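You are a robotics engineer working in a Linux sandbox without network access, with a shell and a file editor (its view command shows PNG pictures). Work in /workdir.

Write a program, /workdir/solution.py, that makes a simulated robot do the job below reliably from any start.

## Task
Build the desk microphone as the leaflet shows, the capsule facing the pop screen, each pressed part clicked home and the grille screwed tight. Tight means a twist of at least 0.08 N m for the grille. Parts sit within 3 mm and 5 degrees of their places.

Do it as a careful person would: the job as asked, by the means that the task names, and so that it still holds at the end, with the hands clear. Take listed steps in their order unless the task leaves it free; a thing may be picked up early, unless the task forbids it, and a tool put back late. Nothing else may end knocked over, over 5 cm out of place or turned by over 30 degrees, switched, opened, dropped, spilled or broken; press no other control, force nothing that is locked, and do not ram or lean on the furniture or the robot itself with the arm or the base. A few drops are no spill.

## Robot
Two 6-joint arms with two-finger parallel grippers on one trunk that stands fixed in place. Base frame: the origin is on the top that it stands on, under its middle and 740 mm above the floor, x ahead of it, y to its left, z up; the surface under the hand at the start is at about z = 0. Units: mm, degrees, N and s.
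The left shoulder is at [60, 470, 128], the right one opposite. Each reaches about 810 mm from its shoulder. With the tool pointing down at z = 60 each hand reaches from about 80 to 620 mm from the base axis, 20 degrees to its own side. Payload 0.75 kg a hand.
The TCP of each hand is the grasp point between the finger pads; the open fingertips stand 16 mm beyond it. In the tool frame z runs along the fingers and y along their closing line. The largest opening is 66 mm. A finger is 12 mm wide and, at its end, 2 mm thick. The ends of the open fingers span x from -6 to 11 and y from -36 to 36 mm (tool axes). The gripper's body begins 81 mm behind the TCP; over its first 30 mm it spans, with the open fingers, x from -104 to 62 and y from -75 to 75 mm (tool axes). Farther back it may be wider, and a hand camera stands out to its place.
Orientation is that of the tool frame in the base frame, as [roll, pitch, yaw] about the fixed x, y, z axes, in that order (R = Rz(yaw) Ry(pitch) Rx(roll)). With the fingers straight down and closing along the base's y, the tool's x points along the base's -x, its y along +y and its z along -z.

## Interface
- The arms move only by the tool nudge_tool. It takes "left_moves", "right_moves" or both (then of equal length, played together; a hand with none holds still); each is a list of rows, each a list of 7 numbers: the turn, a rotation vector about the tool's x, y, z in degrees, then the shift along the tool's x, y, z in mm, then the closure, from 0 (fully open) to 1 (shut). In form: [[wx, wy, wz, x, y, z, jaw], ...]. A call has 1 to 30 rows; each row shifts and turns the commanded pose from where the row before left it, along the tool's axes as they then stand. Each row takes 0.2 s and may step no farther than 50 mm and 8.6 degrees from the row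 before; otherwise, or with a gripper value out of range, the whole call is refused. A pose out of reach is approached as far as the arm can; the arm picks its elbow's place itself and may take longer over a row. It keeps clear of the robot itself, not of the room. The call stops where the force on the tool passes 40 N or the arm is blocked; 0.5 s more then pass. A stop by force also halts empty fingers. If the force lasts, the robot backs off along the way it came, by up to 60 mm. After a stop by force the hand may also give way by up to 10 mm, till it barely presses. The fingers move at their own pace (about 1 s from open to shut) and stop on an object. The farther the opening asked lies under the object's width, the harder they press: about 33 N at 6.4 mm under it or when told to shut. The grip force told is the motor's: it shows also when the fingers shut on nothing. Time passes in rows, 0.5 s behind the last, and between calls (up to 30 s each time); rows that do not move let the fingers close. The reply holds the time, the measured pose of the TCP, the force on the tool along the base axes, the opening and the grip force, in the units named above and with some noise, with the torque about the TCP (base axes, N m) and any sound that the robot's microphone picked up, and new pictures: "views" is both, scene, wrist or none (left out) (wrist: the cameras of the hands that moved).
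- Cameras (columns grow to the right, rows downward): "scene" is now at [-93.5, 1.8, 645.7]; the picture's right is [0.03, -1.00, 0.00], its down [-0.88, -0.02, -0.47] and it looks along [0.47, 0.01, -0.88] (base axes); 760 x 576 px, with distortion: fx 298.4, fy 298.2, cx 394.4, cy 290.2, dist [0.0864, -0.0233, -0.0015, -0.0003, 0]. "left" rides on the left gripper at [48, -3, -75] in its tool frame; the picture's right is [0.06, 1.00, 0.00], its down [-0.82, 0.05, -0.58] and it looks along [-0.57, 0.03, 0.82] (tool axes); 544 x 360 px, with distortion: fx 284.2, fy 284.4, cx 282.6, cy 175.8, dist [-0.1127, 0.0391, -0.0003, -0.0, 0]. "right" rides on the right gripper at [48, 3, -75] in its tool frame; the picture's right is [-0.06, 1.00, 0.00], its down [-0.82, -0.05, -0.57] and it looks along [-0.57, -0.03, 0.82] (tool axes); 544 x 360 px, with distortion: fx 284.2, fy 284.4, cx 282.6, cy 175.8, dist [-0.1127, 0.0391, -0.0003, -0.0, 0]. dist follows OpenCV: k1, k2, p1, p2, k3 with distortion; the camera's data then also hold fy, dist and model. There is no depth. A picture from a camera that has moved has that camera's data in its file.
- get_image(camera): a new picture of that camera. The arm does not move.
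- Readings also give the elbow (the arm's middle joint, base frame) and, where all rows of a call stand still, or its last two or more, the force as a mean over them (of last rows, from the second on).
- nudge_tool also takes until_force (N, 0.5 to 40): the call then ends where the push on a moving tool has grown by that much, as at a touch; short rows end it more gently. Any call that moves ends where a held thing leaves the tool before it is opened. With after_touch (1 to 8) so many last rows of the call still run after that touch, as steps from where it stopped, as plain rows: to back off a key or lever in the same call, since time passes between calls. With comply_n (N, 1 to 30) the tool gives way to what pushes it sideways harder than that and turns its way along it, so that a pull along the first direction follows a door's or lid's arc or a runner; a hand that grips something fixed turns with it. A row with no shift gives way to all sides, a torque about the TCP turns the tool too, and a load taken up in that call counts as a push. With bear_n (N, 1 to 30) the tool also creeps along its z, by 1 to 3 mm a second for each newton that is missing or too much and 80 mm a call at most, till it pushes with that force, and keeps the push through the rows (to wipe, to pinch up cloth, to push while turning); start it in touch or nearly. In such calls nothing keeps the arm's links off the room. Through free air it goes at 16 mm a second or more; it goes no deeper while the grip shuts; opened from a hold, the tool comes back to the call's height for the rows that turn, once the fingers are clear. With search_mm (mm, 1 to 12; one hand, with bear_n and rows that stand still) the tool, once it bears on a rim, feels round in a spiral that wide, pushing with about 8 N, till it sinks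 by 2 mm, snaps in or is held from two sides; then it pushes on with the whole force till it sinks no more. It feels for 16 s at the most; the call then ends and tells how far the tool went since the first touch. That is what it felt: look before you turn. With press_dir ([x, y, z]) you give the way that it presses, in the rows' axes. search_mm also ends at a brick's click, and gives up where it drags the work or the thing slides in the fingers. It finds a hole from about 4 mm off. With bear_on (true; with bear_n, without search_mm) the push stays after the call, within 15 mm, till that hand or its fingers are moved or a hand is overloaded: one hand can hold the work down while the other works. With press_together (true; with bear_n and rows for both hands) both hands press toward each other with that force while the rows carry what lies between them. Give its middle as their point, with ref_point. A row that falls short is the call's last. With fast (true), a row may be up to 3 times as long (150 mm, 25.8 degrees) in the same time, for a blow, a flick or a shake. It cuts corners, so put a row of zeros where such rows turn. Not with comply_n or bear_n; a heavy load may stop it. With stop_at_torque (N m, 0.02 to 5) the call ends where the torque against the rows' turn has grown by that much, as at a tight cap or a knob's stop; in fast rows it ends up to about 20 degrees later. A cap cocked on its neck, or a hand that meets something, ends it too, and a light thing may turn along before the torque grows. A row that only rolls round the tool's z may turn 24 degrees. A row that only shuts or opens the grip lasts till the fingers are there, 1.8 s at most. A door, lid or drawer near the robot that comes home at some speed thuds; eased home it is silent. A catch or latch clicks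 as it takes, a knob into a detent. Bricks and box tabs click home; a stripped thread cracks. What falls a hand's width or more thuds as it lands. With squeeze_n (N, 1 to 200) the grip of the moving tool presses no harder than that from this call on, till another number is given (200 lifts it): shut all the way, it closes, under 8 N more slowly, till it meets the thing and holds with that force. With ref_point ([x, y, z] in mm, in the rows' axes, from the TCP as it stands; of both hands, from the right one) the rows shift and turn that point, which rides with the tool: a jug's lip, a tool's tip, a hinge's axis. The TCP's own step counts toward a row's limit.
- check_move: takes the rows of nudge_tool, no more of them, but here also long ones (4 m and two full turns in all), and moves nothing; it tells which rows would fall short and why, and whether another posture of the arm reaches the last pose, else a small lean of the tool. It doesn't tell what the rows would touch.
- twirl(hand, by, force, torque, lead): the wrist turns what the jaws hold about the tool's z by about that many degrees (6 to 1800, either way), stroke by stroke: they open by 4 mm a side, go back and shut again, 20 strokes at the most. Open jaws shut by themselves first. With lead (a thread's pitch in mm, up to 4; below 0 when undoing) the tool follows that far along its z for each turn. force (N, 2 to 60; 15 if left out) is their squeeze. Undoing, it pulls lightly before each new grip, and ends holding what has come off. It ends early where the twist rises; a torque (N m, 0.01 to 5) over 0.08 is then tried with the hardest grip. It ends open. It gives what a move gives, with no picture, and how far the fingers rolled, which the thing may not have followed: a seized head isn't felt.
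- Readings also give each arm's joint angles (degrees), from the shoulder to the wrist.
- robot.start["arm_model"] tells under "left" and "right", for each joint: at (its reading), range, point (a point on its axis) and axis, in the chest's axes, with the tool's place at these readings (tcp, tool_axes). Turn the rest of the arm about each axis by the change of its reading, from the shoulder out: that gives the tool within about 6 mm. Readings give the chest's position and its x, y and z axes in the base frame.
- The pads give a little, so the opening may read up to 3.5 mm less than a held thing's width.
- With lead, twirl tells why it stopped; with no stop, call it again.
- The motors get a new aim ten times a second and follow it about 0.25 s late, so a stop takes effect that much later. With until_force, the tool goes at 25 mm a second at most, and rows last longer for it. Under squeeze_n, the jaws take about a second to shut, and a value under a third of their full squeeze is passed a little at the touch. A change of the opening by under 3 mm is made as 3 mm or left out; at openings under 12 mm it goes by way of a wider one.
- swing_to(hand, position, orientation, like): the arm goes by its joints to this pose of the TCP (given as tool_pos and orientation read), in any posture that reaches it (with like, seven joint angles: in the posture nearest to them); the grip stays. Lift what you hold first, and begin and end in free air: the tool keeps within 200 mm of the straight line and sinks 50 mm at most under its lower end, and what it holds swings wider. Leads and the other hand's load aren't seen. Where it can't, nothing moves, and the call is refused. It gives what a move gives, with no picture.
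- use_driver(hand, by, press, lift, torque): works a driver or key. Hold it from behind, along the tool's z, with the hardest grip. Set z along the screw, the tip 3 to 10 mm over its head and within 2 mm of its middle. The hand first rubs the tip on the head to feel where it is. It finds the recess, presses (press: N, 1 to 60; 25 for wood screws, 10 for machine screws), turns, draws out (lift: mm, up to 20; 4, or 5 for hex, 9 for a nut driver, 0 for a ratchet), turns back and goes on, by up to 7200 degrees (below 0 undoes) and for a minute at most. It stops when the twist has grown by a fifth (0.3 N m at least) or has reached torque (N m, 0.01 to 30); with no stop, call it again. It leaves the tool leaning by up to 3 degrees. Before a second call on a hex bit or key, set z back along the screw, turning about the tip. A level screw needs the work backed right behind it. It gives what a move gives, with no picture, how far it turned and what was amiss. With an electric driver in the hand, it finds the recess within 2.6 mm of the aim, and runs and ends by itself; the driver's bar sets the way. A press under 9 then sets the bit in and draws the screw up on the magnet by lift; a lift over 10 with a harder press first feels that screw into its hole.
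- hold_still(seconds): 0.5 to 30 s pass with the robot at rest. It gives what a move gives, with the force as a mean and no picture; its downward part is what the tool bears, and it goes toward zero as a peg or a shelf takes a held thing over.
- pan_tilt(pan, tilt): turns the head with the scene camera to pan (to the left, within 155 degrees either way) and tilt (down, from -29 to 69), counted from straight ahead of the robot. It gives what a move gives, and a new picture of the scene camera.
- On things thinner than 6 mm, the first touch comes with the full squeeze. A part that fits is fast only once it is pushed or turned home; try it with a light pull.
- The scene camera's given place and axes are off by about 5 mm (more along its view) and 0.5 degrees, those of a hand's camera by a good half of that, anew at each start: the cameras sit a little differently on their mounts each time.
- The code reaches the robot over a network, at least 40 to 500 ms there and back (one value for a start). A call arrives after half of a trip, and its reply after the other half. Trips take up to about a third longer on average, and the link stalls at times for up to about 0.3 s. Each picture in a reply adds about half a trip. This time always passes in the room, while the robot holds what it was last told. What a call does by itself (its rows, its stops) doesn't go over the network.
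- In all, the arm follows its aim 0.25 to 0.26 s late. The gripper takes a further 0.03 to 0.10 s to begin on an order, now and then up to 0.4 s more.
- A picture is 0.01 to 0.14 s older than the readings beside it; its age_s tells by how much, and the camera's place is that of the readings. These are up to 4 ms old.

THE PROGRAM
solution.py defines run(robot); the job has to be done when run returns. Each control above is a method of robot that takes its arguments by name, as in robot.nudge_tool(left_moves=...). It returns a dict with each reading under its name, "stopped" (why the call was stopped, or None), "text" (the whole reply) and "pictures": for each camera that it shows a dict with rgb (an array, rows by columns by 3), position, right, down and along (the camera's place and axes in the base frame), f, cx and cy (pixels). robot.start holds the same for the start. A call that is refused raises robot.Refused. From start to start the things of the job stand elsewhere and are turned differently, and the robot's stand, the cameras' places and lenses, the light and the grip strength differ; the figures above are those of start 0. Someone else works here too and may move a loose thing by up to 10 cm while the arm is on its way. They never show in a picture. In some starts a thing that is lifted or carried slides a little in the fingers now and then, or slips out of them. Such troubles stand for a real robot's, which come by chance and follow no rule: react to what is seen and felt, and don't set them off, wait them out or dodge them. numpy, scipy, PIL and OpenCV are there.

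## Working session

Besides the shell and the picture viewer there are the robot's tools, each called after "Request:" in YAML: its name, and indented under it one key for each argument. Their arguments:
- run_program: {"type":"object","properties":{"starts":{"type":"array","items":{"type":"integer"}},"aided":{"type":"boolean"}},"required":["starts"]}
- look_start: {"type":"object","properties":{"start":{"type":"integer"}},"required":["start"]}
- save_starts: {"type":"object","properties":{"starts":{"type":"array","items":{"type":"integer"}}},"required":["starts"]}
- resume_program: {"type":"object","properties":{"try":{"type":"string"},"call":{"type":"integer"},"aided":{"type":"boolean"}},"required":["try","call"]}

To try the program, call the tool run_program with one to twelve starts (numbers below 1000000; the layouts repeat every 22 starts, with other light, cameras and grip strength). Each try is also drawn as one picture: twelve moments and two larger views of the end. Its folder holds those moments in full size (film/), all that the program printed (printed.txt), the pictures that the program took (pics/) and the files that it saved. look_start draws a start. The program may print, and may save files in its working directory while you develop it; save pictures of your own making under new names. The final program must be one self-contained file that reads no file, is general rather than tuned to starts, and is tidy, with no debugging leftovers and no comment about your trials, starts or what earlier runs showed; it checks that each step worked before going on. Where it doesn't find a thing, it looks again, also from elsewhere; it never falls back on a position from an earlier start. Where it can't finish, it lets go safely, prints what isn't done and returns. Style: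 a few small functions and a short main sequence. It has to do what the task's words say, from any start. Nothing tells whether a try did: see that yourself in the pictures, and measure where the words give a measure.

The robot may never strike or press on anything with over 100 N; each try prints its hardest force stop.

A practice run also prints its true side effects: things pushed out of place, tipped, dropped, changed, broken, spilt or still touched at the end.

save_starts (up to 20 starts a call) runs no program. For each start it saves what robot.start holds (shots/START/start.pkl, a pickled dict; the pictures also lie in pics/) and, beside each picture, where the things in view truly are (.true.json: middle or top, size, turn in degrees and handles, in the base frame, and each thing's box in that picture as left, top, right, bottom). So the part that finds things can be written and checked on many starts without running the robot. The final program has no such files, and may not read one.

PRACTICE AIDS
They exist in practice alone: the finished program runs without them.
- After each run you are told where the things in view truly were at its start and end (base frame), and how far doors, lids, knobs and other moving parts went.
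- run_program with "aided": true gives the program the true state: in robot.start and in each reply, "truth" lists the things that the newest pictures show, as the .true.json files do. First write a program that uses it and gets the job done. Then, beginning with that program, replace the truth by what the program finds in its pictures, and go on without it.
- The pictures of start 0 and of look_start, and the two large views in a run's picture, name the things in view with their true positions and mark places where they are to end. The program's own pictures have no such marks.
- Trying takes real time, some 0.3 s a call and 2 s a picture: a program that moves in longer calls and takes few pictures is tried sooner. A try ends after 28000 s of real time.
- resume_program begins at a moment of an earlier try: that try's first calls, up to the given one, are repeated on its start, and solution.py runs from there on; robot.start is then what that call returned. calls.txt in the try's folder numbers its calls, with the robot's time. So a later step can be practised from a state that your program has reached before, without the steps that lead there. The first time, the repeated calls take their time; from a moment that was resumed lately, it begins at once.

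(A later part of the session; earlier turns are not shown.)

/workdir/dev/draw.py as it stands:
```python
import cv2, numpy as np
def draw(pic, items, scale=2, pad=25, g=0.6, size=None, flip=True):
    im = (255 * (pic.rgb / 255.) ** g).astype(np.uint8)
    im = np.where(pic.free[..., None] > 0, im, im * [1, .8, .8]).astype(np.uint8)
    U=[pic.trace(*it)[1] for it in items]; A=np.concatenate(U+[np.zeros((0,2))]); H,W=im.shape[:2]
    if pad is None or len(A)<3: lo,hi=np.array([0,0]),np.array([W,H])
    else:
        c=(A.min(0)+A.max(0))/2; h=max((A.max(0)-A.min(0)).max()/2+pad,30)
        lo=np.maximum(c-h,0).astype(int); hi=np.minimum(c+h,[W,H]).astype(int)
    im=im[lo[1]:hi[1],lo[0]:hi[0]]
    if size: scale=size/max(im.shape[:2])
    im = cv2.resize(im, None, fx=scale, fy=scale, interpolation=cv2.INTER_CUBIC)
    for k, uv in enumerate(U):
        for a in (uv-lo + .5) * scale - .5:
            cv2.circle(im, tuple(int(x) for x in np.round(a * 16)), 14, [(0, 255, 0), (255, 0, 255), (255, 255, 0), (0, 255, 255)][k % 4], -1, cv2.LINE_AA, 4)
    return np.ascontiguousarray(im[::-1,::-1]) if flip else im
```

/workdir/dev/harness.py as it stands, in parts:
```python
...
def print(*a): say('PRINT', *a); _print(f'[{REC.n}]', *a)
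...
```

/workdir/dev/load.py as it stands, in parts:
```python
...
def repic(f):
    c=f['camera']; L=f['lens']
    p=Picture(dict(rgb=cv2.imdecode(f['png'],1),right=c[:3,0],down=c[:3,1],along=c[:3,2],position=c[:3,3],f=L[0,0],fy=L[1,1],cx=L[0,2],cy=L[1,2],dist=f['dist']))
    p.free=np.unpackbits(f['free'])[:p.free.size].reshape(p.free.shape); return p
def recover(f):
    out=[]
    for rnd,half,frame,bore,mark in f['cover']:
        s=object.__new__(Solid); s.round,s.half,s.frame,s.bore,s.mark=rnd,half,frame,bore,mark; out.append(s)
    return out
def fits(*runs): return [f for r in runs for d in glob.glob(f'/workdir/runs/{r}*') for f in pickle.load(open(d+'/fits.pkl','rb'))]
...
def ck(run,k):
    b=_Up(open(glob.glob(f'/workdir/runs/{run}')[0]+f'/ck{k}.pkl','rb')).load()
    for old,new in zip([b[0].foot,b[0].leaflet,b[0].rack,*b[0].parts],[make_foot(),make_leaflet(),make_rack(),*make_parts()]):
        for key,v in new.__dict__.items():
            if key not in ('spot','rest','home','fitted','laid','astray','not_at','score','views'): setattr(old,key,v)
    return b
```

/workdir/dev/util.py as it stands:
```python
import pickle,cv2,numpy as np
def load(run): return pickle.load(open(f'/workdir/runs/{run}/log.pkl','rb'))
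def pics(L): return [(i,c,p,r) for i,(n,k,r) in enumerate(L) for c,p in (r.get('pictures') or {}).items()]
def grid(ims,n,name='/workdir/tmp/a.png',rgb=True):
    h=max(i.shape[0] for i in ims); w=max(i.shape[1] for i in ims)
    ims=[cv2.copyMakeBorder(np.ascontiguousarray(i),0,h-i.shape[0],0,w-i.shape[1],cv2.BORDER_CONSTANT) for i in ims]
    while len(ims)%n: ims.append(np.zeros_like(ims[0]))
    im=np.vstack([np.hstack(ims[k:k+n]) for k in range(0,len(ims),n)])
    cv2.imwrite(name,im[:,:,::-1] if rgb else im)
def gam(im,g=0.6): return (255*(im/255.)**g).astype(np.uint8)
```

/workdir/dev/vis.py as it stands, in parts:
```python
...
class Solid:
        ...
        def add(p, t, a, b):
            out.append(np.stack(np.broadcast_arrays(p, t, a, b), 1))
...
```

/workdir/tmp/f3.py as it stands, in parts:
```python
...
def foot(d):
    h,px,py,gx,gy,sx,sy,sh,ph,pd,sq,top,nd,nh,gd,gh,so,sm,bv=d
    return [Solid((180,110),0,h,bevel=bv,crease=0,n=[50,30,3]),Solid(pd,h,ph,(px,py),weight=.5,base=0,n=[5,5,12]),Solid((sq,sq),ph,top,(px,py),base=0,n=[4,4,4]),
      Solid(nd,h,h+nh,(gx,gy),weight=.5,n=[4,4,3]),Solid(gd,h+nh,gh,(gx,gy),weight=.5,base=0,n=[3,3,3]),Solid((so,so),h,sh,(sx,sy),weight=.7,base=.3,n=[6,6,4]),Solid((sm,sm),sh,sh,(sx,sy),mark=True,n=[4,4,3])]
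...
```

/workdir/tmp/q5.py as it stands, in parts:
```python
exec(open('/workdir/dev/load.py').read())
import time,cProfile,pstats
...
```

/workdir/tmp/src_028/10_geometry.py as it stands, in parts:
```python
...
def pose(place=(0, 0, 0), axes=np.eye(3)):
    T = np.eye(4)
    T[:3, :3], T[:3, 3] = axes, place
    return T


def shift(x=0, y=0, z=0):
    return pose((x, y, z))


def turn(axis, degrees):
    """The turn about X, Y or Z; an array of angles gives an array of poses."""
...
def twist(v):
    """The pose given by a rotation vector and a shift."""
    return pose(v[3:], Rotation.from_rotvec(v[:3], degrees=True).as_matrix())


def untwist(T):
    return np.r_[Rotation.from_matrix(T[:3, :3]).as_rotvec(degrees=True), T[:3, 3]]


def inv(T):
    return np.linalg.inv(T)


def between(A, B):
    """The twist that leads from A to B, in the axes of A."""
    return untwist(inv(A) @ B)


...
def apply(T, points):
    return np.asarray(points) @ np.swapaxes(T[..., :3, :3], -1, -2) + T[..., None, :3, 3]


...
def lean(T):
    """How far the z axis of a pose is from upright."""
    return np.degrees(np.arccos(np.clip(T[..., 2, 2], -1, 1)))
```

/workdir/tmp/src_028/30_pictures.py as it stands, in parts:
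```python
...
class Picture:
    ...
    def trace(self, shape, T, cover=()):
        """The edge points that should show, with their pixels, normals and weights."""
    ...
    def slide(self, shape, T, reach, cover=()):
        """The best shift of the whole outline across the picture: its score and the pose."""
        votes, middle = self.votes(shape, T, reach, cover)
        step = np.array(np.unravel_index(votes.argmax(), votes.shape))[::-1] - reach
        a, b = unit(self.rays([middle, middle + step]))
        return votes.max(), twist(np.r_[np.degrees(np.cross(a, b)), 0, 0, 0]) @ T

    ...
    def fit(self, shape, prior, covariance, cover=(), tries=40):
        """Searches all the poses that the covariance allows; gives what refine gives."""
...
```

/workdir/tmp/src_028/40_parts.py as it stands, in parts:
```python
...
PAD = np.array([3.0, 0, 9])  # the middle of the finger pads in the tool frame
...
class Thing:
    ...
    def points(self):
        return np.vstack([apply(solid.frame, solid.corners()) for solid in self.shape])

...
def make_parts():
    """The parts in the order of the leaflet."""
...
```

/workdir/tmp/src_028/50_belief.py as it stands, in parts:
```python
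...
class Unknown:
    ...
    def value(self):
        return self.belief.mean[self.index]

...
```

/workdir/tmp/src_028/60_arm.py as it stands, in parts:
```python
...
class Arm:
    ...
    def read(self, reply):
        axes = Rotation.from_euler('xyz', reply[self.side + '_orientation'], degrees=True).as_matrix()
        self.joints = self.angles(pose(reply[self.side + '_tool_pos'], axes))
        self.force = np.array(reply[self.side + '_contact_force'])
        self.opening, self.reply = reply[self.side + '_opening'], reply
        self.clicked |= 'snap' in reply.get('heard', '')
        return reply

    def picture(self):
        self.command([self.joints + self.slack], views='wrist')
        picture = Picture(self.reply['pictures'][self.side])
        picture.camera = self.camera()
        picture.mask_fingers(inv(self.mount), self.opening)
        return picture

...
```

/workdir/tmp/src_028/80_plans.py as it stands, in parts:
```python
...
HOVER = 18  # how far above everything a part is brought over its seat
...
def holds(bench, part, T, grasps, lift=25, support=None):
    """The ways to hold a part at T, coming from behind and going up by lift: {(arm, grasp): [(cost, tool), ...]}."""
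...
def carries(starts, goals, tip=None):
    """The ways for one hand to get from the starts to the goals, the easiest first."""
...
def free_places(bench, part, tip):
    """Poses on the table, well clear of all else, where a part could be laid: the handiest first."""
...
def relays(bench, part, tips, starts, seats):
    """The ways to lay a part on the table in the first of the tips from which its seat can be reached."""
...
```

```bash
cd /workdir; cat > tmp/h1.py <<'E'
exec(open('/workdir/dev/load.py').read())
import time
F=fits('028_start14'); part=make_parts()[10]
b=ck('028_start14',10)[0]; arm=b.arms[1]
base=F[220]['out'][1]   # at the pick
pad=inv(base)@inv(arm.mount)@shift(*PAD)
print('pad in part',pad.round(2))
ims=[]
for k in (220,225,229,233,237,241,245,249,253,257,261,265,273,289):
    f=F[k]; pic=repic(f); cv=recover(f); t=time.time()
    res=[]
    for s in range(-30,31,2):
        for r in range(-20,21,4):
            T=base@pad@turn(Y,r)@inv(pad)@shift(z=s)
            v,T2=pic.slide(part.shape,T,8,cv)
            res.append((v,s,r,T))
    res.sort(key=lambda x:-x[0]); t1=time.time()-t
    out=[]
    for v,s,r,T in res[:6]:
        q,T2,_=pic.fit(part.shape,T,F[226]['cov'],cv,8)
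        out.append((q,s,r,v,T2,pic.trace(part.shape,T2,cv)[3].sum()))
    out.sort(key=lambda x:-x[0])
    print(k,f'{t1:.1f}s',[(round(q,2),s,r,round(float(v),2),between(base@pad,T2@pad).round(0).tolist(),round(w)) for q,s,r,v,T2,w in out[:2]], 'narrow',round(f['out'][0],2))
    im=draw(pic,[(part.shape,out[0][4],cv)],size=400,pad=20); cv2.putText(im,f'{k} {out[0][0]:.2f}',(4,16),0,.55,(255,255,0),1); ims.append(im)
grid(ims[:12],4)
E
python3 tmp/h1.py
```

```text
pad in part [[ 0.11  0.97  0.23  0.14]
 [ 0.41 -0.26  0.88  0.21]
 [ 0.91 -0.   -0.42 76.04]
 [ 0.    0.    0.    1.  ]]
220 1.9s [(np.float64(0.6), 0, 0, 0.73, [-0.0, 0.0, 0.0, 0.0, -0.0, 0.0], 40), (np.float64(0.45), -6, -4, 0.66, [1.0, -1.0, 0.0, -1.0, -0.0, 1.0], 42)] narrow 0.57
225 1.9s [(np.float64(0.53), 28, 20, 0.69, [-0.0, 23.0, -0.0, 22.0, 0.0, -18.0], 18), (np.float64(0.49), 26, 20, 0.66, [-0.0, 22.0, -1.0, 20.0, 0.0, -17.0], 24)] narrow 0.15
229 1.8s [(np.float64(0.44), 28, 20, 0.67, [-0.0, 21.0, -1.0, 21.0, 0.0, -18.0], 22), (np.float64(0.43), -12, 4, 0.62, [-0.0, 3.0, 0.0, -11.0, 0.0, 6.0], 49)] narrow 0.24
233 1.9s [(np.float64(0.48), -14, -12, 0.57, [-0.0, -12.0, 1.0, -13.0, -0.0, 4.0], 92), (np.float64(0.46), -12, -12, 0.53, [-0.0, -12.0, 1.0, -13.0, -0.0, 3.0], 93)] narrow 0.07
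237 1.9s [(np.float64(0.48), -14, -12, 0.55, [-0.0, -12.0, 1.0, -13.0, -0.0, 4.0], 96), (np.float64(0.48), -12, -12, 0.52, [-0.0, -12.0, 1.0, -13.0, -0.0, 3.0], 95)] narrow 0.5
241 1.9s [(np.float64(0.39), -14, -16, 0.53, [-0.0, -16.0, 1.0, -13.0, -0.0, 3.0], 95), (np.float64(0.33), 4, -20, 0.52, [0.0, -21.0, -0.0, 4.0, -0.0, -1.0], 65)] narrow 0.43
245 1.8s [(np.float64(0.4), -14, -16, 0.53, [-0.0, -16.0, 0.0, -13.0, -0.0, 3.0], 100), (np.float64(0.33), 4, -20, 0.53, [0.0, -21.0, -0.0, 3.0, -0.0, -1.0], 65)] narrow 0.42
249 1.8s [(np.float64(0.5), 10, -4, 0.59, [0.0, -4.0, 0.0, 9.0, -0.0, -4.0], 38), (np.float64(0.47), -4, -16, 0.6, [-0.0, -16.0, 0.0, -4.0, -0.0, 1.0], 74)] narrow 0.29
253 1.8s [(np.float64(0.49), -2, -16, 0.63, [-0.0, -15.0, 0.0, -3.0, 0.0, -0.0], 78), (np.float64(0.47), -4, -16, 0.61, [-0.0, -15.0, 0.0, -4.0, 0.0, 0.0], 79)] narrow 0.35
257 1.7s [(np.float64(0.47), 0, -12, 0.63, [-0.0, -12.0, -0.0, -2.0, -0.0, -2.0], 76), (np.float64(0.47), -4, -16, 0.59, [0.0, -14.0, -0.0, -4.0, 0.0, 1.0], 74)] narrow 0.43
261 1.6s [(np.float64(0.46), -2, -12, 0.59, [0.0, -13.0, -0.0, -3.0, 0.0, -0.0], 79), (np.float64(0.46), 0, -12, 0.63, [-0.0, -12.0, -0.0, -2.0, -0.0, -2.0], 76)] narrow 0.33
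265 1.9s [(np.float64(0.5), -2, -16, 0.64, [-0.0, -16.0, -0.0, -3.0, 0.0, -0.0], 74), (np.float64(0.49), -4, -16, 0.57, [-0.0, -16.0, -0.0, -3.0, 0.0, 1.0], 73)] narrow 0.44
273 1.8s [(np.float64(0.47), -2, -16, 0.63, [-0.0, -16.0, 0.0, -3.0, 0.0, -0.0], 77), (np.float64(0.4), 2, -20, 0.58, [-0.0, -18.0, 0.0, 0.0, 0.0, -0.0], 69)] narrow 0.41
289 1.7s [(np.float64(0.49), 10, -4, 0.59, [0.0, -5.0, 1.0, 10.0, -0.0, -3.0], 38), (np.float64(0.44), 0, -16, 0.57, [-0.0, -16.0, 0.0, -2.0, -0.0, -2.0], 76)] narrow 0.41
```

View /workdir/tmp/a.png

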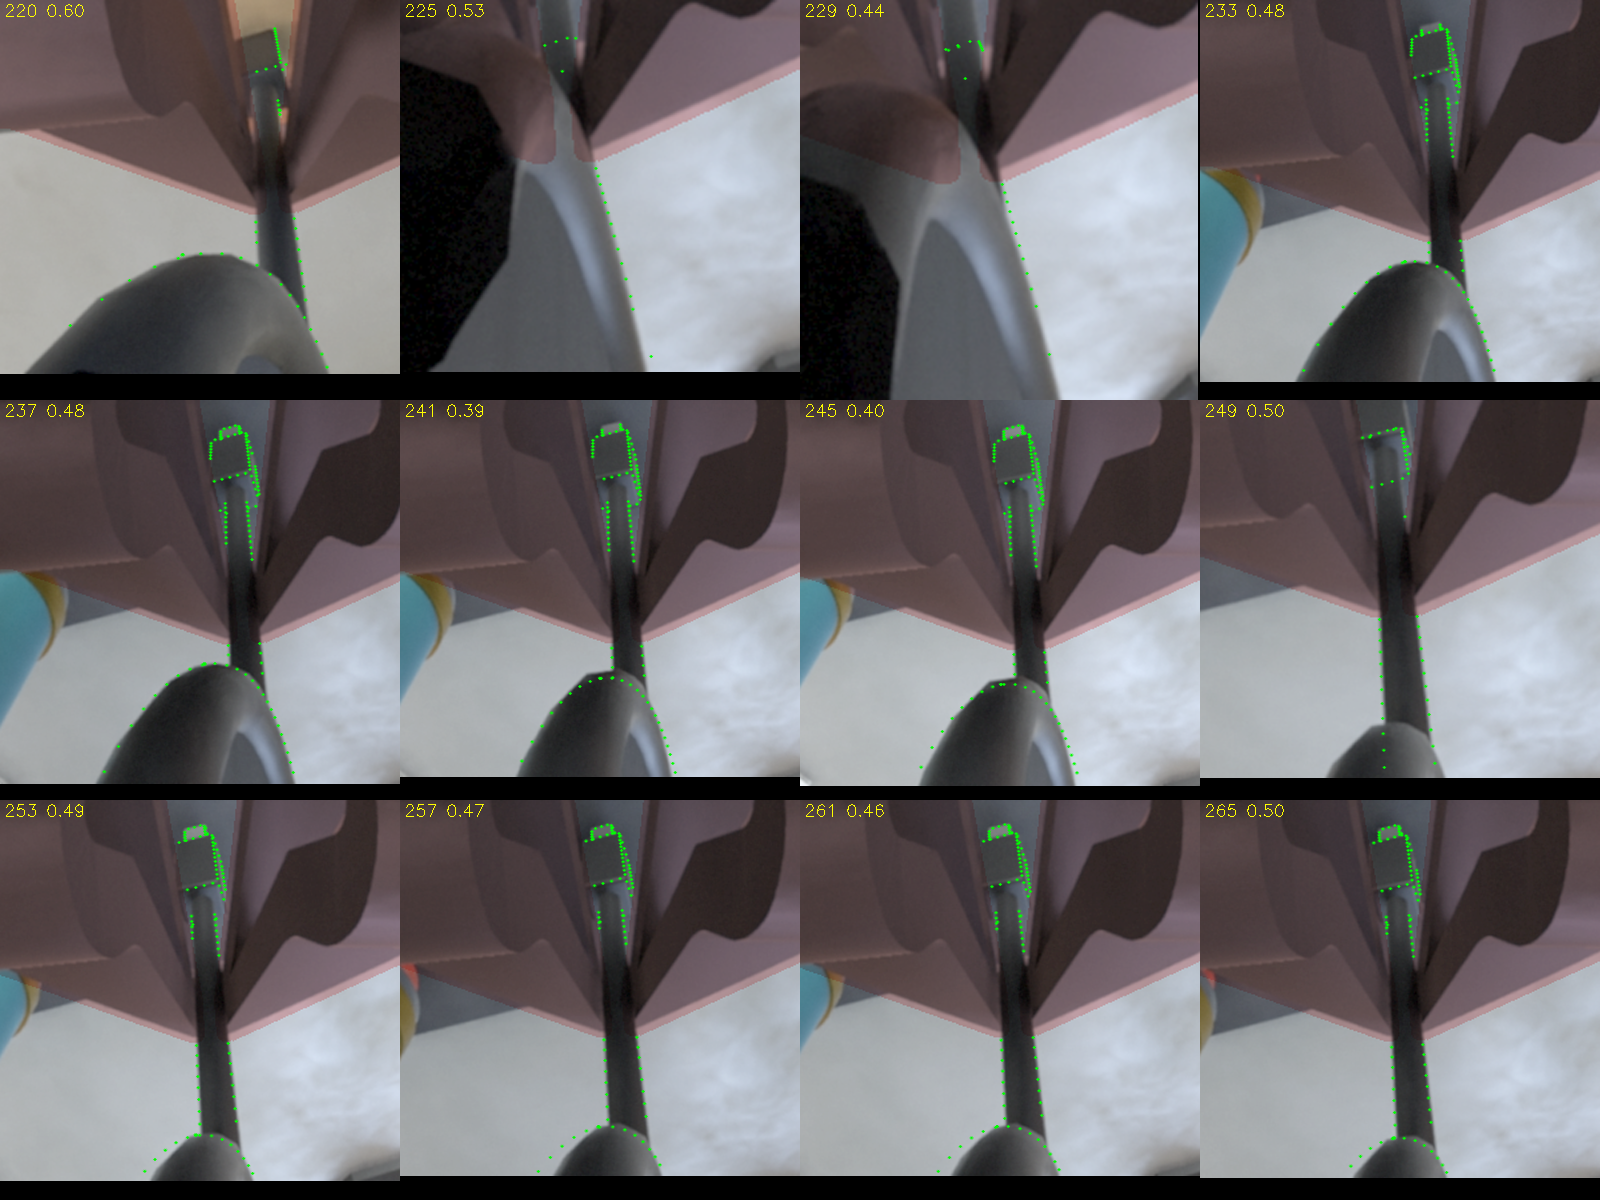

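```bash
cd /workdir; cat > tmp/q6.py <<'E'
exec(open('/workdir/dev/load.py').read())
import time
permitted=lambda b,a,t: True
seen=set()
for p in sorted(glob.glob('/workdir/runs/02[2-8]_*/ck10.pkl'))[::-1]:
    run=p.split('/')[-2]; n=int(run.split('start')[1])%22
    if n in seen: continue
    try: b=ck(run,10)[0]
    except Exception as e: continue
    seen.add(n); part=b.parts[10]
    starts=holds(b,part,part.pose(),[*part.grasps,*part.spare],support=b.rack)
    seats=holds(b,part,b.foot.pose()@part.seat,part.grasps,part.depth+part.above+HOVER,b.foot)
    best={}
    for w in carries(starts,seats):
        z=(w.grasp.pose@shift(*PAD))[2,3]; key='blk' if w.grasp.width==14 else 'z%d'%(47+20*int((z-47)/20))
        best.setdefault(key,round(w.cost-w.grasp.cost,1))
    R=relays(b,part,[91],starts,{k:v for k,v in seats.items() if k[1].width==14})
    r=min(R,key=lambda w:w.cost) if R else None
    print(n,run,dict(sorted(best.items())),'relay to blk',r and (round(r.cost,1),r.grasp.width),'seat blk',min([v[0][0].round(1) for k,v in seats.items() if k[1].width==14],default=None),flush=True)
E
python3 tmp/q6.py 2>&1 | sed 's/np.float64//g'
```

```text
2 028_start46 {'z47': (4.1), 'z67': (4.7)} relay to blk ((19.8), 14) seat blk 5.4
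1 028_start45 {'blk': (1.3), 'z47': (1.3), 'z67': (1.3), 'z87': (3.1)} relay to blk ((16.1), 14) seat blk 1.0
0 028_start44 {'blk': (1.3), 'z47': (1.3), 'z67': (1.3), 'z87': (1.9)} relay to blk ((15.8), 14) seat blk 0.8
19 028_start41 {'z47': (1.6), 'z67': (1.5), 'z87': (1.6)} relay to blk ((135.5), 14) seat blk 14.8
10 028_start32 {'z47': (3.8), 'z67': (2.8), 'z87': (4.2)} relay to blk ((19.2), 7) seat blk 1.2
9 028_start31 {'z47': (17.9), 'z67': (1.9), 'z87': (7.0)} relay to blk ((17.1), 14) seat blk 1.8
8 028_start30 {'blk': (7.3), 'z47': (5.4), 'z67': (2.2), 'z87': (2.4)} relay to blk ((20.5), 14) seat blk 4.4
7 028_start29 {'z47': (1.8), 'z67': (1.7), 'z87': (2.3)} relay to blk ((135.1), 14) seat blk 10.1
6 028_start28 {'blk': (0.7), 'z47': (0.7), 'z67': (0.9), 'z87': (2.1)} relay to blk ((13.4), 14) seat blk 0.4
20 028_start20 {'blk': (2.4), 'z47': (1.3), 'z67': (1.2), 'z87': (1.5)} relay to blk ((17.5), 14) seat blk 1.4
14 028_start14 {'z47': (20.4), 'z67': (5.2), 'z87': (10.1)} relay to blk ((135.5), 14) seat blk None
4 027_start26 {'z47': (33.4), 'z67': (3.6), 'z87': (10.3)} relay to blk ((14.3), 14) seat blk 0.4
13 024_start35 {'z47': (26.6), 'z67': (8.7), 'z87': (12.1)} relay to blk ((23.8), 14) seat blk 5.0
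12 024_start34 {'z47': (3.5), 'z67': (4.8), 'z87': (10.0)} relay to blk ((18.9), 14) seat blk 1.7
21 024_start21 {'blk': (22.2), 'z47': (1.5), 'z67': (1.4), 'z87': (2.8)} relay to blk ((24.4), 14) seat blk 10.3
18 024_start18 {'z47': (16.6), 'z67': (2.2), 'z87': (7.0)} relay to blk ((18.8), 14) seat blk 4.4
17 024_start17 {'blk': (3.2), 'z47': (1.3), 'z67': (1.3), 'z87': (1.7)} relay to blk ((17.7), 14) seat blk 2.3
16 024_start16 {'z47': (16.3), 'z67': (2.2), 'z87': (7.1)} relay to blk ((19.4), 14) seat blk 3.2
15 024_start15 {'z47': (16.4), 'z67': (4.1), 'z87': (10.9)} relay to blk ((17.1), 14) seat blk 1.2
3 023_start25 {'z47': (17.1), 'z67': (1.8), 'z87': (6.9)} relay to blk ((15.9), 14) seat blk 1.3
```

```bash
cd /workdir; cat > tmp/q7.py <<'E'
exec(open('/workdir/dev/load.py').read())
permitted=lambda b,a,t: True
for run in ('028_start14','028_start41','028_start29','024_start21','024_start35'):
    b=ck(run,10)[0]; part=b.parts[10]
    print(run,'foot',b.foot.spot.value.round())
    starts=holds(b,part,part.pose(),[*part.grasps,*part.spare],support=b.rack)
    seats=holds(b,part,b.foot.pose()@part.seat,part.grasps,part.depth+part.above+HOVER,b.foot)
    on=[]
    for T in free_places(b,part,91):
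        there=holds(b,part,T,dict.fromkeys(g for _,g in seats))
        on+=carries(there,seats)[:1]
    on.sort(key=lambda w:w.cost)
    print('  onward ways',len(on),'of',len(free_places(b,part,91)),[(round(w.cost,1),w.arm.side,w.grasp.width,round((w.grasp.pose@shift(*PAD))[2,3]),round(lean(w.start@turn(X,180))),round(lean(w.goal@turn(X,180)))) for w in on[:4]])
E
python3 tmp/q7.py 2>&1 | sed 's/np.float64//g'
```

```text
028_start14 foot [176.  29.  -5.   0.   0.   0.]
  onward ways 0 of 53 []
028_start41 foot [251. -21.  -7.   0.   0.   0.]
  onward ways 0 of 52 []
028_start29 foot [158.  -6.  77.   0.   0.   0.]
  onward ways 0 of 41 []
024_start21 foot [122. -36.  87.   0.   0.   0.]
  onward ways 10 of 55 [((15.0), 'right', 14, 35, 36, 55), ((15.9), 'right', 14, 35, 36, 55), ((15.9), 'right', 14, 35, 36, 55), ((16.5), 'right', 14, 35, 36, 55)]
024_start35 foot [176.  10. -29.   0.   0.   0.]
  onward ways 45 of 53 [((12.2), 'left', 14, 37, 46, 45), ((12.3), 'left', 7, 96, 36, 55), ((12.3), 'left', 7, 96, 36, 55), ((12.3), 'left', 7, 96, 36, 55)]
```

```bash
cd /workdir; cat > tmp/h2.py <<'E'
exec(open('/workdir/dev/load.py').read())
parts={p.name:p for p in make_parts()}
G=[]
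for d in sorted(glob.glob('/workdir/runs/02[3-8]_*')):
    if not os.path.exists(d+'/fits.pkl'): continue
    F=pickle.load(open(d+'/fits.pkl','rb')); C=pickle.load(open(d+'/calls.pkl','rb'))
    txt=open(d+'/dev.txt').read()
    m=re.search(r'\[(\d+) \S+\] restored',txt); n0=int(m[1]) if m else 0
    k=0
    while k<len(F):
        if F[k]['fn']!='check_hold': k+=1; continue
        g=[F[k]]; k0=k; k+=1
        while k<len(F) and F[k]['fn']=='check_hold' and F[k]['n']==g[0]['n']: g.append(F[k]); k+=1
        i=g[0]['n']-n0-1
        if not 0<=i<len(C): continue
        tr=[t for t in C[i][2].get('truth') or [] if t['name']==g[0]['name']]
        if not tr: continue
        G.append(dict(run=d.split('/')[-1],k=k0,g=[{a:b for a,b in f.items() if a not in('png','free') or f is g[0]} for f in g],truth=tr[0]))
print(len(G)); print(G[-1]['truth'])
def err(G,T):
    p=parts[G['g'][0]['name']].points(); c=(p.min(0)+p.max(0))/2
    return apply(G['g'][0]['camera']@T,[c])[0]-G['truth']['centre']
import collections
by=collections.defaultdict(list)
for g in G:
    e=[np.linalg.norm(err(g,f['out'][1])) for f in g['g']]; by[g['g'][0]['name']].append(e[0])
for n,e in by.items(): print(n,len(e),np.percentile(e,[50,80,95,100]).round(1))
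pickle.dump([g for g in G if g['g'][0]['name']=='pop screen' or g['g'][0]['out'][0]<0.42 or np.linalg.norm(err(g,g['g'][0]['out'][1]))>4],open('/workdir/tmp/holds.pkl','wb'))
for g in G:
    e=[np.linalg.norm(err(g,f['out'][1])) for f in g['g']]
    if e[0]>5: print(g['run'],g['k'],g['g'][0]['name'],[(round(f['out'][0],2),round(x)) for f,x in zip(g['g'],e)])
E
python3 tmp/h2.py 2>&1 | sed 's/np.float64//g' | head -120; ls -la tmp/holds.pkl
```

```text
1855
{'name': 'pop screen', 'centre': [198.0, 11.0, 122.0], 'size': [14.0, 93.0, 206.0], 'yaw': 116.0, 'tilt': 0, 'foot_top_z': [19.0, 225.0]}
gain knob 192 [4.1 5.9 8.  9.4]
stem tube 180 [3.6 5.8 6.6 8. ]
rubber damper 176 [3.8 5.8 7.  8.6]
bottom cup 172 [3.6 5.3 6.4 7.4]
circuit board 234 [ 3.2  5.8  7.7 23.2]
brass band 124 [ 3.7  5.6  6.7 10.2]
body sleeve 127 [3.5 5.7 6.3 7.6]
capsule deck 274 [2.6 4.1 6.3 8.7]
capsule 142 [ 4.   5.7  7.9 11.3]
grille 108 [4.1 5.8 7.2 9.3]
pop screen 126 [ 5.1  9.  11.9 13.1]
023_start23 13 gain knob [((0.61), 6), ((0.61), 6), ((0.61), 6)]
023_start23 17 gain knob [((0.61), 5), ((0.6), 5), ((0.6), 5)]
023_start23 29 stem tube [((0.46), 7), ((0.66), 7), ((0.67), 7)]
023_start23 32 stem tube [((0.71), 6), ((0.72), 6), ((0.72), 6)]
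023_start23 36 stem tube [((0.69), 5), ((0.69), 5), ((0.69), 5)]
023_start23 40 stem tube [(0.3, 5), (0.3, 5), (0.3, 5)]
023_start23 48 rubber damper [((0.68), 6), ((0.71), 6), ((0.74), 6)]
023_start23 51 rubber damper [((0.61), 6), ((0.62), 6), ((0.61), 6)]
023_start23 55 rubber damper [((0.61), 6), ((0.61), 6), ((0.62), 6)]
023_start23 59 rubber damper [((0.4), 6), ((0.74), 6), ((0.74), 6)]
023_start23 70 bottom cup [((0.62), 5), ((0.62), 5), ((0.62), 5)]
023_start23 87 circuit board [((0.51), 6), ((0.51), 6), ((0.59), 14)]
023_start23 90 circuit board [((0.37), 17), ((0.56), 19), ((0.61), 16)]
023_start23 94 circuit board [((0.44), 20), ((0.6), 17), ((0.62), 17)]
023_start23 98 circuit board [((0.12), 23), ((0.6), 16), ((0.67), 12)]
023_start23 106 circuit board [((0.54), 5), ((0.58), 6), ((0.58), 5)]
023_start23 113 circuit board [((0.55), 5), ((0.57), 7), ((0.59), 6)]
023_start23 117 circuit board [((0.57), 5), ((0.68), 6), ((0.69), 6)]
023_start23 128 brass band [((0.77), 6), ((0.77), 6), ((0.78), 6)]
023_start23 132 brass band [((0.77), 5), ((0.77), 5), ((0.77), 5)]
023_start23 136 brass band [((0.45), 5), ((0.62), 5), ((0.61), 5)]
023_start23 155 body sleeve [((0.81), 5), ((0.85), 5), ((0.85), 5)]
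023_start23 163 capsule deck [((0.67), 6), ((0.67), 6), ((0.68), 6)]
023_start23 166 capsule deck [((0.64), 6), ((0.68), 6), ((0.66), 6)]
023_start23 170 capsule deck [((0.66), 5), ((0.68), 5), ((0.68), 5)]
023_start23 174 capsule deck [((0.63), 5), ((0.63), 5), ((0.64), 5)]
023_start23 185 capsule [((0.57), 6), ((0.61), 6), ((0.62), 6)]
023_start23 189 capsule [((0.56), 5), ((0.59), 5), ((0.59), 5)]
023_start23 193 capsule [((0.54), 5), ((0.61), 5), ((0.62), 5)]
023_start23 204 grille [((0.5), 5), ((0.57), 5), ((0.57), 5)]
023_start23 208 grille [((0.55), 5), ((0.59), 5), ((0.58), 5)]
023_start23 212 grille [((0.55), 5), ((0.56), 5), ((0.56), 5)]
023_start24 8 gain knob [((0.55), 5), ((0.59), 5), ((0.59), 5)]
023_start24 15 gain knob [((0.6), 5), ((0.61), 5), ((0.61), 5)]
023_start24 27 stem tube [((0.65), 6), ((0.7), 6), ((0.7), 6)]
023_start24 38 stem tube [((0.56), 5), ((0.63), 5), ((0.66), 6)]
023_start24 46 rubber damper [((0.57), 6), ((0.64), 6), ((0.66), 6)]
023_start24 57 rubber damper [((0.33), 5), ((0.67), 5), ((0.68), 5)]
023_start24 65 bottom cup [((0.71), 6), ((0.71), 6), ((0.72), 6)]
023_start24 68 bottom cup [((0.3), 6), ((0.75), 6), ((0.75), 6)]
023_start24 76 bottom cup [((0.74), 6), ((0.74), 6), ((0.74), 6)]
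023_start24 87 circuit board [((0.58), 6), ((0.67), 6), ((0.68), 6)]
023_start24 91 circuit board [((0.61), 6), ((0.62), 6), ((0.63), 6)]
023_start24 95 circuit board [((0.6), 7), ((0.64), 6), ((0.67), 6)]
023_start24 103 brass band [((0.76), 6), ((0.76), 6), ((0.76), 6)]
023_start24 110 brass band [((0.76), 6), ((0.77), 6), ((0.77), 6)]
023_start24 122 body sleeve [((0.77), 6), ((0.77), 6), ((0.76), 6)]
023_start24 129 body sleeve [((0.78), 5), ((0.78), 5), ((0.78), 5)]
023_start24 133 body sleeve [((0.77), 6), ((0.77), 6), ((0.77), 6)]
023_start24 141 capsule deck [((0.62), 6), ((0.62), 6), ((0.62), 6)]
023_start24 144 capsule deck [((0.55), 7), ((0.56), 7), ((0.58), 7)]
023_start24 148 capsule deck [((0.57), 6), ((0.57), 6), ((0.57), 6)]
023_start24 152 capsule deck [((0.54), 6), ((0.61), 6), ((0.59), 6)]
023_start24 160 capsule [((0.51), 5), ((0.62), 5), ((0.62), 6)]
023_start24 163 capsule [((0.64), 5), ((0.67), 5), ((0.66), 5)]
023_start24 167 capsule [((0.62), 5), ((0.64), 5), ((0.64), 5)]
023_start24 171 capsule [((0.61), 5), ((0.63), 5), ((0.63), 5)]
023_start24 182 grille [((0.43), 5), ((0.42), 5), ((0.43), 5)]
023_start24 186 grille [((0.45), 6), ((0.43), 5), ((0.43), 5)]
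023_start24 190 grille [((0.46), 6), ((0.45), 6), ((0.53), 13)]
023_start24 209 pop screen [((0.43), 7), ((0.44), 7), ((0.45), 6)]
023_start24 213 pop screen [((0.47), 8), ((0.52), 8), ((0.41), 7)]
023_start24 217 pop screen [((0.45), 7), ((0.45), 6), ((0.51), 6)]
023_start25 8 gain knob [((0.49), 5), ((0.56), 5), ((0.57), 5)]
023_start25 11 gain knob [((0.59), 6), ((0.6), 6), ((0.59), 6)]
023_start25 30 stem tube [((0.69), 5), ((0.7), 5), ((0.71), 5)]
023_start25 34 stem tube [((0.71), 6), ((0.72), 6), ((0.72), 6)]
023_start25 38 stem tube [((0.46), 5), ((0.48), 5), ((0.48), 5)]
023_start25 49 rubber damper [((0.64), 5), ((0.64), 5), ((0.64), 5)]
023_start25 53 rubber damper [((0.67), 6), ((0.68), 6), ((0.67), 6)]
023_start25 76 bottom cup [((0.62), 5), ((0.66), 5), ((0.66), 5)]
023_start25 87 circuit board [((0.39), 6), ((0.63), 5), ((0.61), 5)]
023_start25 91 circuit board [((0.63), 6), ((0.64), 5), ((0.64), 5)]
023_start25 95 circuit board [((0.5), 6), ((0.71), 6), ((0.71), 6)]
023_start25 99 circuit board [((0.71), 5), ((0.71), 5), ((0.71), 5)]
023_start25 103 circuit board [((0.59), 5), ((0.61), 5), ((0.61), 5)]
023_start25 107 circuit board [((0.66), 6), ((0.67), 6), ((0.67), 6)]
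023_start25 122 brass band [((0.77), 6), ((0.77), 6), ((0.77), 6)]
023_start25 126 brass band [((0.72), 5), ((0.72), 5), ((0.72), 5)]
023_start25 130 brass band [((0.61), 6), ((0.63), 6), ((0.62), 6)]
023_start25 141 body sleeve [((0.58), 6), ((0.62), 6), ((0.61), 6)]
023_start25 145 body sleeve [((0.74), 6), ((0.73), 6), ((0.73), 6)]
023_start25 149 body sleeve [((0.73), 6), ((0.76), 6), ((0.76), 6)]
023_start25 157 capsule deck [((0.38), 6), ((0.4), 6), ((0.49), 6)]
023_start25 160 capsule deck [((0.56), 6), ((0.58), 6), ((0.6), 6)]
023_start25 164 capsule deck [((0.53), 6), ((0.56), 6), ((0.57), 6)]
023_start25 168 capsule deck [((0.49), 6), ((0.56), 6), ((0.6), 6)]
023_start25 176 capsule [((0.52), 5), ((0.56), 4), ((0.57), 4)]
023_start25 179 capsule [((0.54), 6), ((0.56), 6), ((0.57), 6)]
023_start25 183 capsule [((0.56), 6), ((0.57), 6), ((0.57), 5)]
023_start25 187 capsule [((0.46), 6), ((0.57), 6), ((0.58), 6)]
023_start25 195 grille [((0.48), 6), ((0.47), 6), ((0.52), 7)]
023_start25 198 grille [((0.48), 5), ((0.49), 5), ((0.5), 5)]
023_start25 202 grille [((0.5), 6), ((0.52), 5), ((0.52), 5)]
023_start25 206 grille [((0.4), 6), ((0.49), 6), ((0.49), 6)]
023_start25 218 pop screen [((0.55), 6), ((0.55), 6), ((0.56), 6)]
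023_start25 221 pop screen [((0.47), 6), ((0.47), 6), ((0.47), 6)]
023_start25 225 pop screen [((0.46), 6), ((0.48), 6), ((0.48), 6)]
023_start25 229 pop screen [((0.51), 6), ((0.53), 6), ((0.53), 6)]
023_start27 66 bottom cup [((0.44), 6), ((0.55), 6), ((0.55), 6)]
023_start27 130 body sleeve [((0.66), 7), ((0.68), 7), ((0.68), 7)]
023_start28 8 gain knob [((0.58), 7), ((0.58), 7), ((0.57), 7)]
023_start28 84 circuit board [((0.53), 6), ((0.55), 6), ((0.57), 7)]
023_start28 95 circuit board [((0.62), 6), ((0.62), 6), ((0.65), 7)]
023_start28 99 circuit board [((0.59), 6), ((0.61), 6), ((0.63), 6)]
023_start28 103 circuit board [((0.63), 6), ((0.64), 6), ((0.65), 3)]
023_start28 107 circuit board [((0.63), 6), ((0.64), 6), ((0.64), 6)]
-rw-r--r-- 1 agent agent 250123989 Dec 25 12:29 tmp/holds.pkl
```

```bash
cd /workdir; rm tmp/holds.pkl; cat > tmp/h3.py <<'E'
exec(open('/workdir/dev/load.py').read())
import time
run=sys.argv[1]; F=fits(run); part=make_parts()[10]
b=ck(run,10)[0]
idx=[k for k,f in enumerate(F) if f['fn']=='check_hold' and f['name']=='pop screen' and not (F[k-1]['fn']=='check_hold' and F[k-1]['n']==f['n'])]
side=re.search(r'plan \S+ (\w+)',open(glob.glob(f'/workdir/runs/{run}')[0]+'/dev.txt').read().split('==== 10')[1])[1]
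arm=b.arms[side=='right']
def check(prior,picture,cover,sigma):
    pad = inv(arm.mount@prior) @ shift(*PAD)
    A = np.column_stack([untwist(pad @ twist(v) @ inv(pad)) for v in np.eye(6)])
    wide=(6, 15, 4, 6, 0.5, 6)
    fits=[]
    for spread,slid in ((sigma,0),((1,5,2,3,.4,3),0),(wide,0),(wide,-14),(wide,14)):
        q,seen,_=part.fit(picture,prior@shift(z=slid),A*np.square(spread)@A.T,cover)
        W=picture.trace(part.shape,seen,cover)[3].sum()
        turned, sl = np.linalg.norm(between(prior @ pad, seen @ pad).reshape(2, 3), axis=1)
        fits.append((q,W,turned+sl,seen))
    Wm=max(f[1] for f in fits); best=.15; T=prior; kk=-1
    for k,(q,W,j,seen) in enumerate(fits):
        merit=.2+(q-.2)*np.sqrt(W/Wm)-min(.015*j,CAP)
        if merit>best+.03: best,T,kk=merit,seen,k
    return T,kk,[(round(q,2),round(W),round(j)) for q,W,j,_ in fits],pad
CAP=float(sys.argv[2])
T=F[idx[0]]['prior']; ims=[]; T0=None
for k in idx[:13]:
    f=F[k]; pic=repic(f); cv=recover(f)
    T,kk,info,pad=check(T,pic,cv,(1, 0.7, 2.5, 1, 0.5, 0.7) if k==idx[0] else (0.3, 0.7, 0.3, 0.5, 0.2, 0.5))
    if T0 is None: T0,pad0=T,pad
    print(k,kk,info,between(T0@pad0,T@pad0).round(0))
    im=draw(pic,[(part.shape,T,cv)],size=400,pad=20); cv2.putText(im,f'{k} {kk}',(4,16),0,.55,(255,255,0),1); ims.append(im)
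grid(ims[1:13],4)
E
python3 tmp/h3.py 028_start14 0.12 | sed 's/np.float64//g'
```

```text
220 0 [((0.57), 42, 0), ((0.59), 42, 1), ((0.59), 42, 1), ((0.29), 29, 22), ((0.42), 28, 21)] [ 0. -0.  0.  0. -0.  0.]
225 2 [((0.15), 60, 0), ((0.28), 62, 2), ((0.51), 55, 10), ((0.5), 59, 18), ((0.39), 32, 22)] [-4.  1.  1. -6.  0. -0.]
229 2 [((0.38), 55, 0), ((0.44), 56, 2), ((0.55), 53, 4), ((0.45), 62, 15), ((0.41), 40, 18)] [-3.  0.  1. -8.  0. -0.]
233 1 [((0.08), 52, 0), ((0.39), 60, 3), ((0.44), 51, 4), ((0.35), 63, 18), ((0.32), 72, 21)] [-3. -2.  2. -8.  0. -1.]
237 0 [((0.39), 60, 0), ((0.44), 81, 7), ((0.47), 91, 12), ((0.4), 74, 17), ((0.34), 55, 15)] [-3. -1.  2. -8.  0. -1.]
241 1 [((0.38), 57, 0), ((0.45), 55, 2), ((0.48), 54, 2), ((0.36), 77, 17), ((0.34), 62, 16)] [-3. -1.  3. -7.  0. -1.]
245 0 [((0.47), 57, 0), ((0.49), 56, 1), ((0.52), 56, 2), ((0.44), 100, 25), (0.3, 57, 14)] [-3. -1.  2. -7.  0. -1.]
249 1 [((0.27), 50, 0), ((0.41), 48, 1), ((0.39), 48, 1), ((0.39), 61, 22), ((0.42), 44, 19)] [-3. -1.  2. -7.  0. -1.]
253 2 [((0.36), 65, 0), ((0.38), 63, 1), ((0.55), 74, 18), ((0.39), 93, 21), ((0.45), 68, 21)] [ -6. -13.   2.  -2.   0.  -3.]
257 1 [((0.36), 74, 0), ((0.56), 71, 2), ((0.55), 73, 2), ((0.39), 80, 15), ((0.51), 50, 15)] [ -6. -12.   2.  -1.   0.  -3.]
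261 0 [((0.57), 71, 0), ((0.58), 72, 1), ((0.56), 73, 1), ((0.3), 93, 19), ((0.49), 49, 15)] [ -6. -12.   2.  -1.   0.  -3.]
265 1 [((0.48), 70, 0), ((0.58), 70, 2), ((0.51), 74, 3), ((0.38), 79, 18), ((0.45), 48, 15)] [ -7. -14.   2.  -2.   0.  -3.]
269 0 [((0.6), 71, 0), ((0.58), 74, 0), ((0.57), 74, 1), ((0.37), 94, 18), ((0.5), 53, 17)] [ -7. -14.   2.  -2.   0.  -3.]
```

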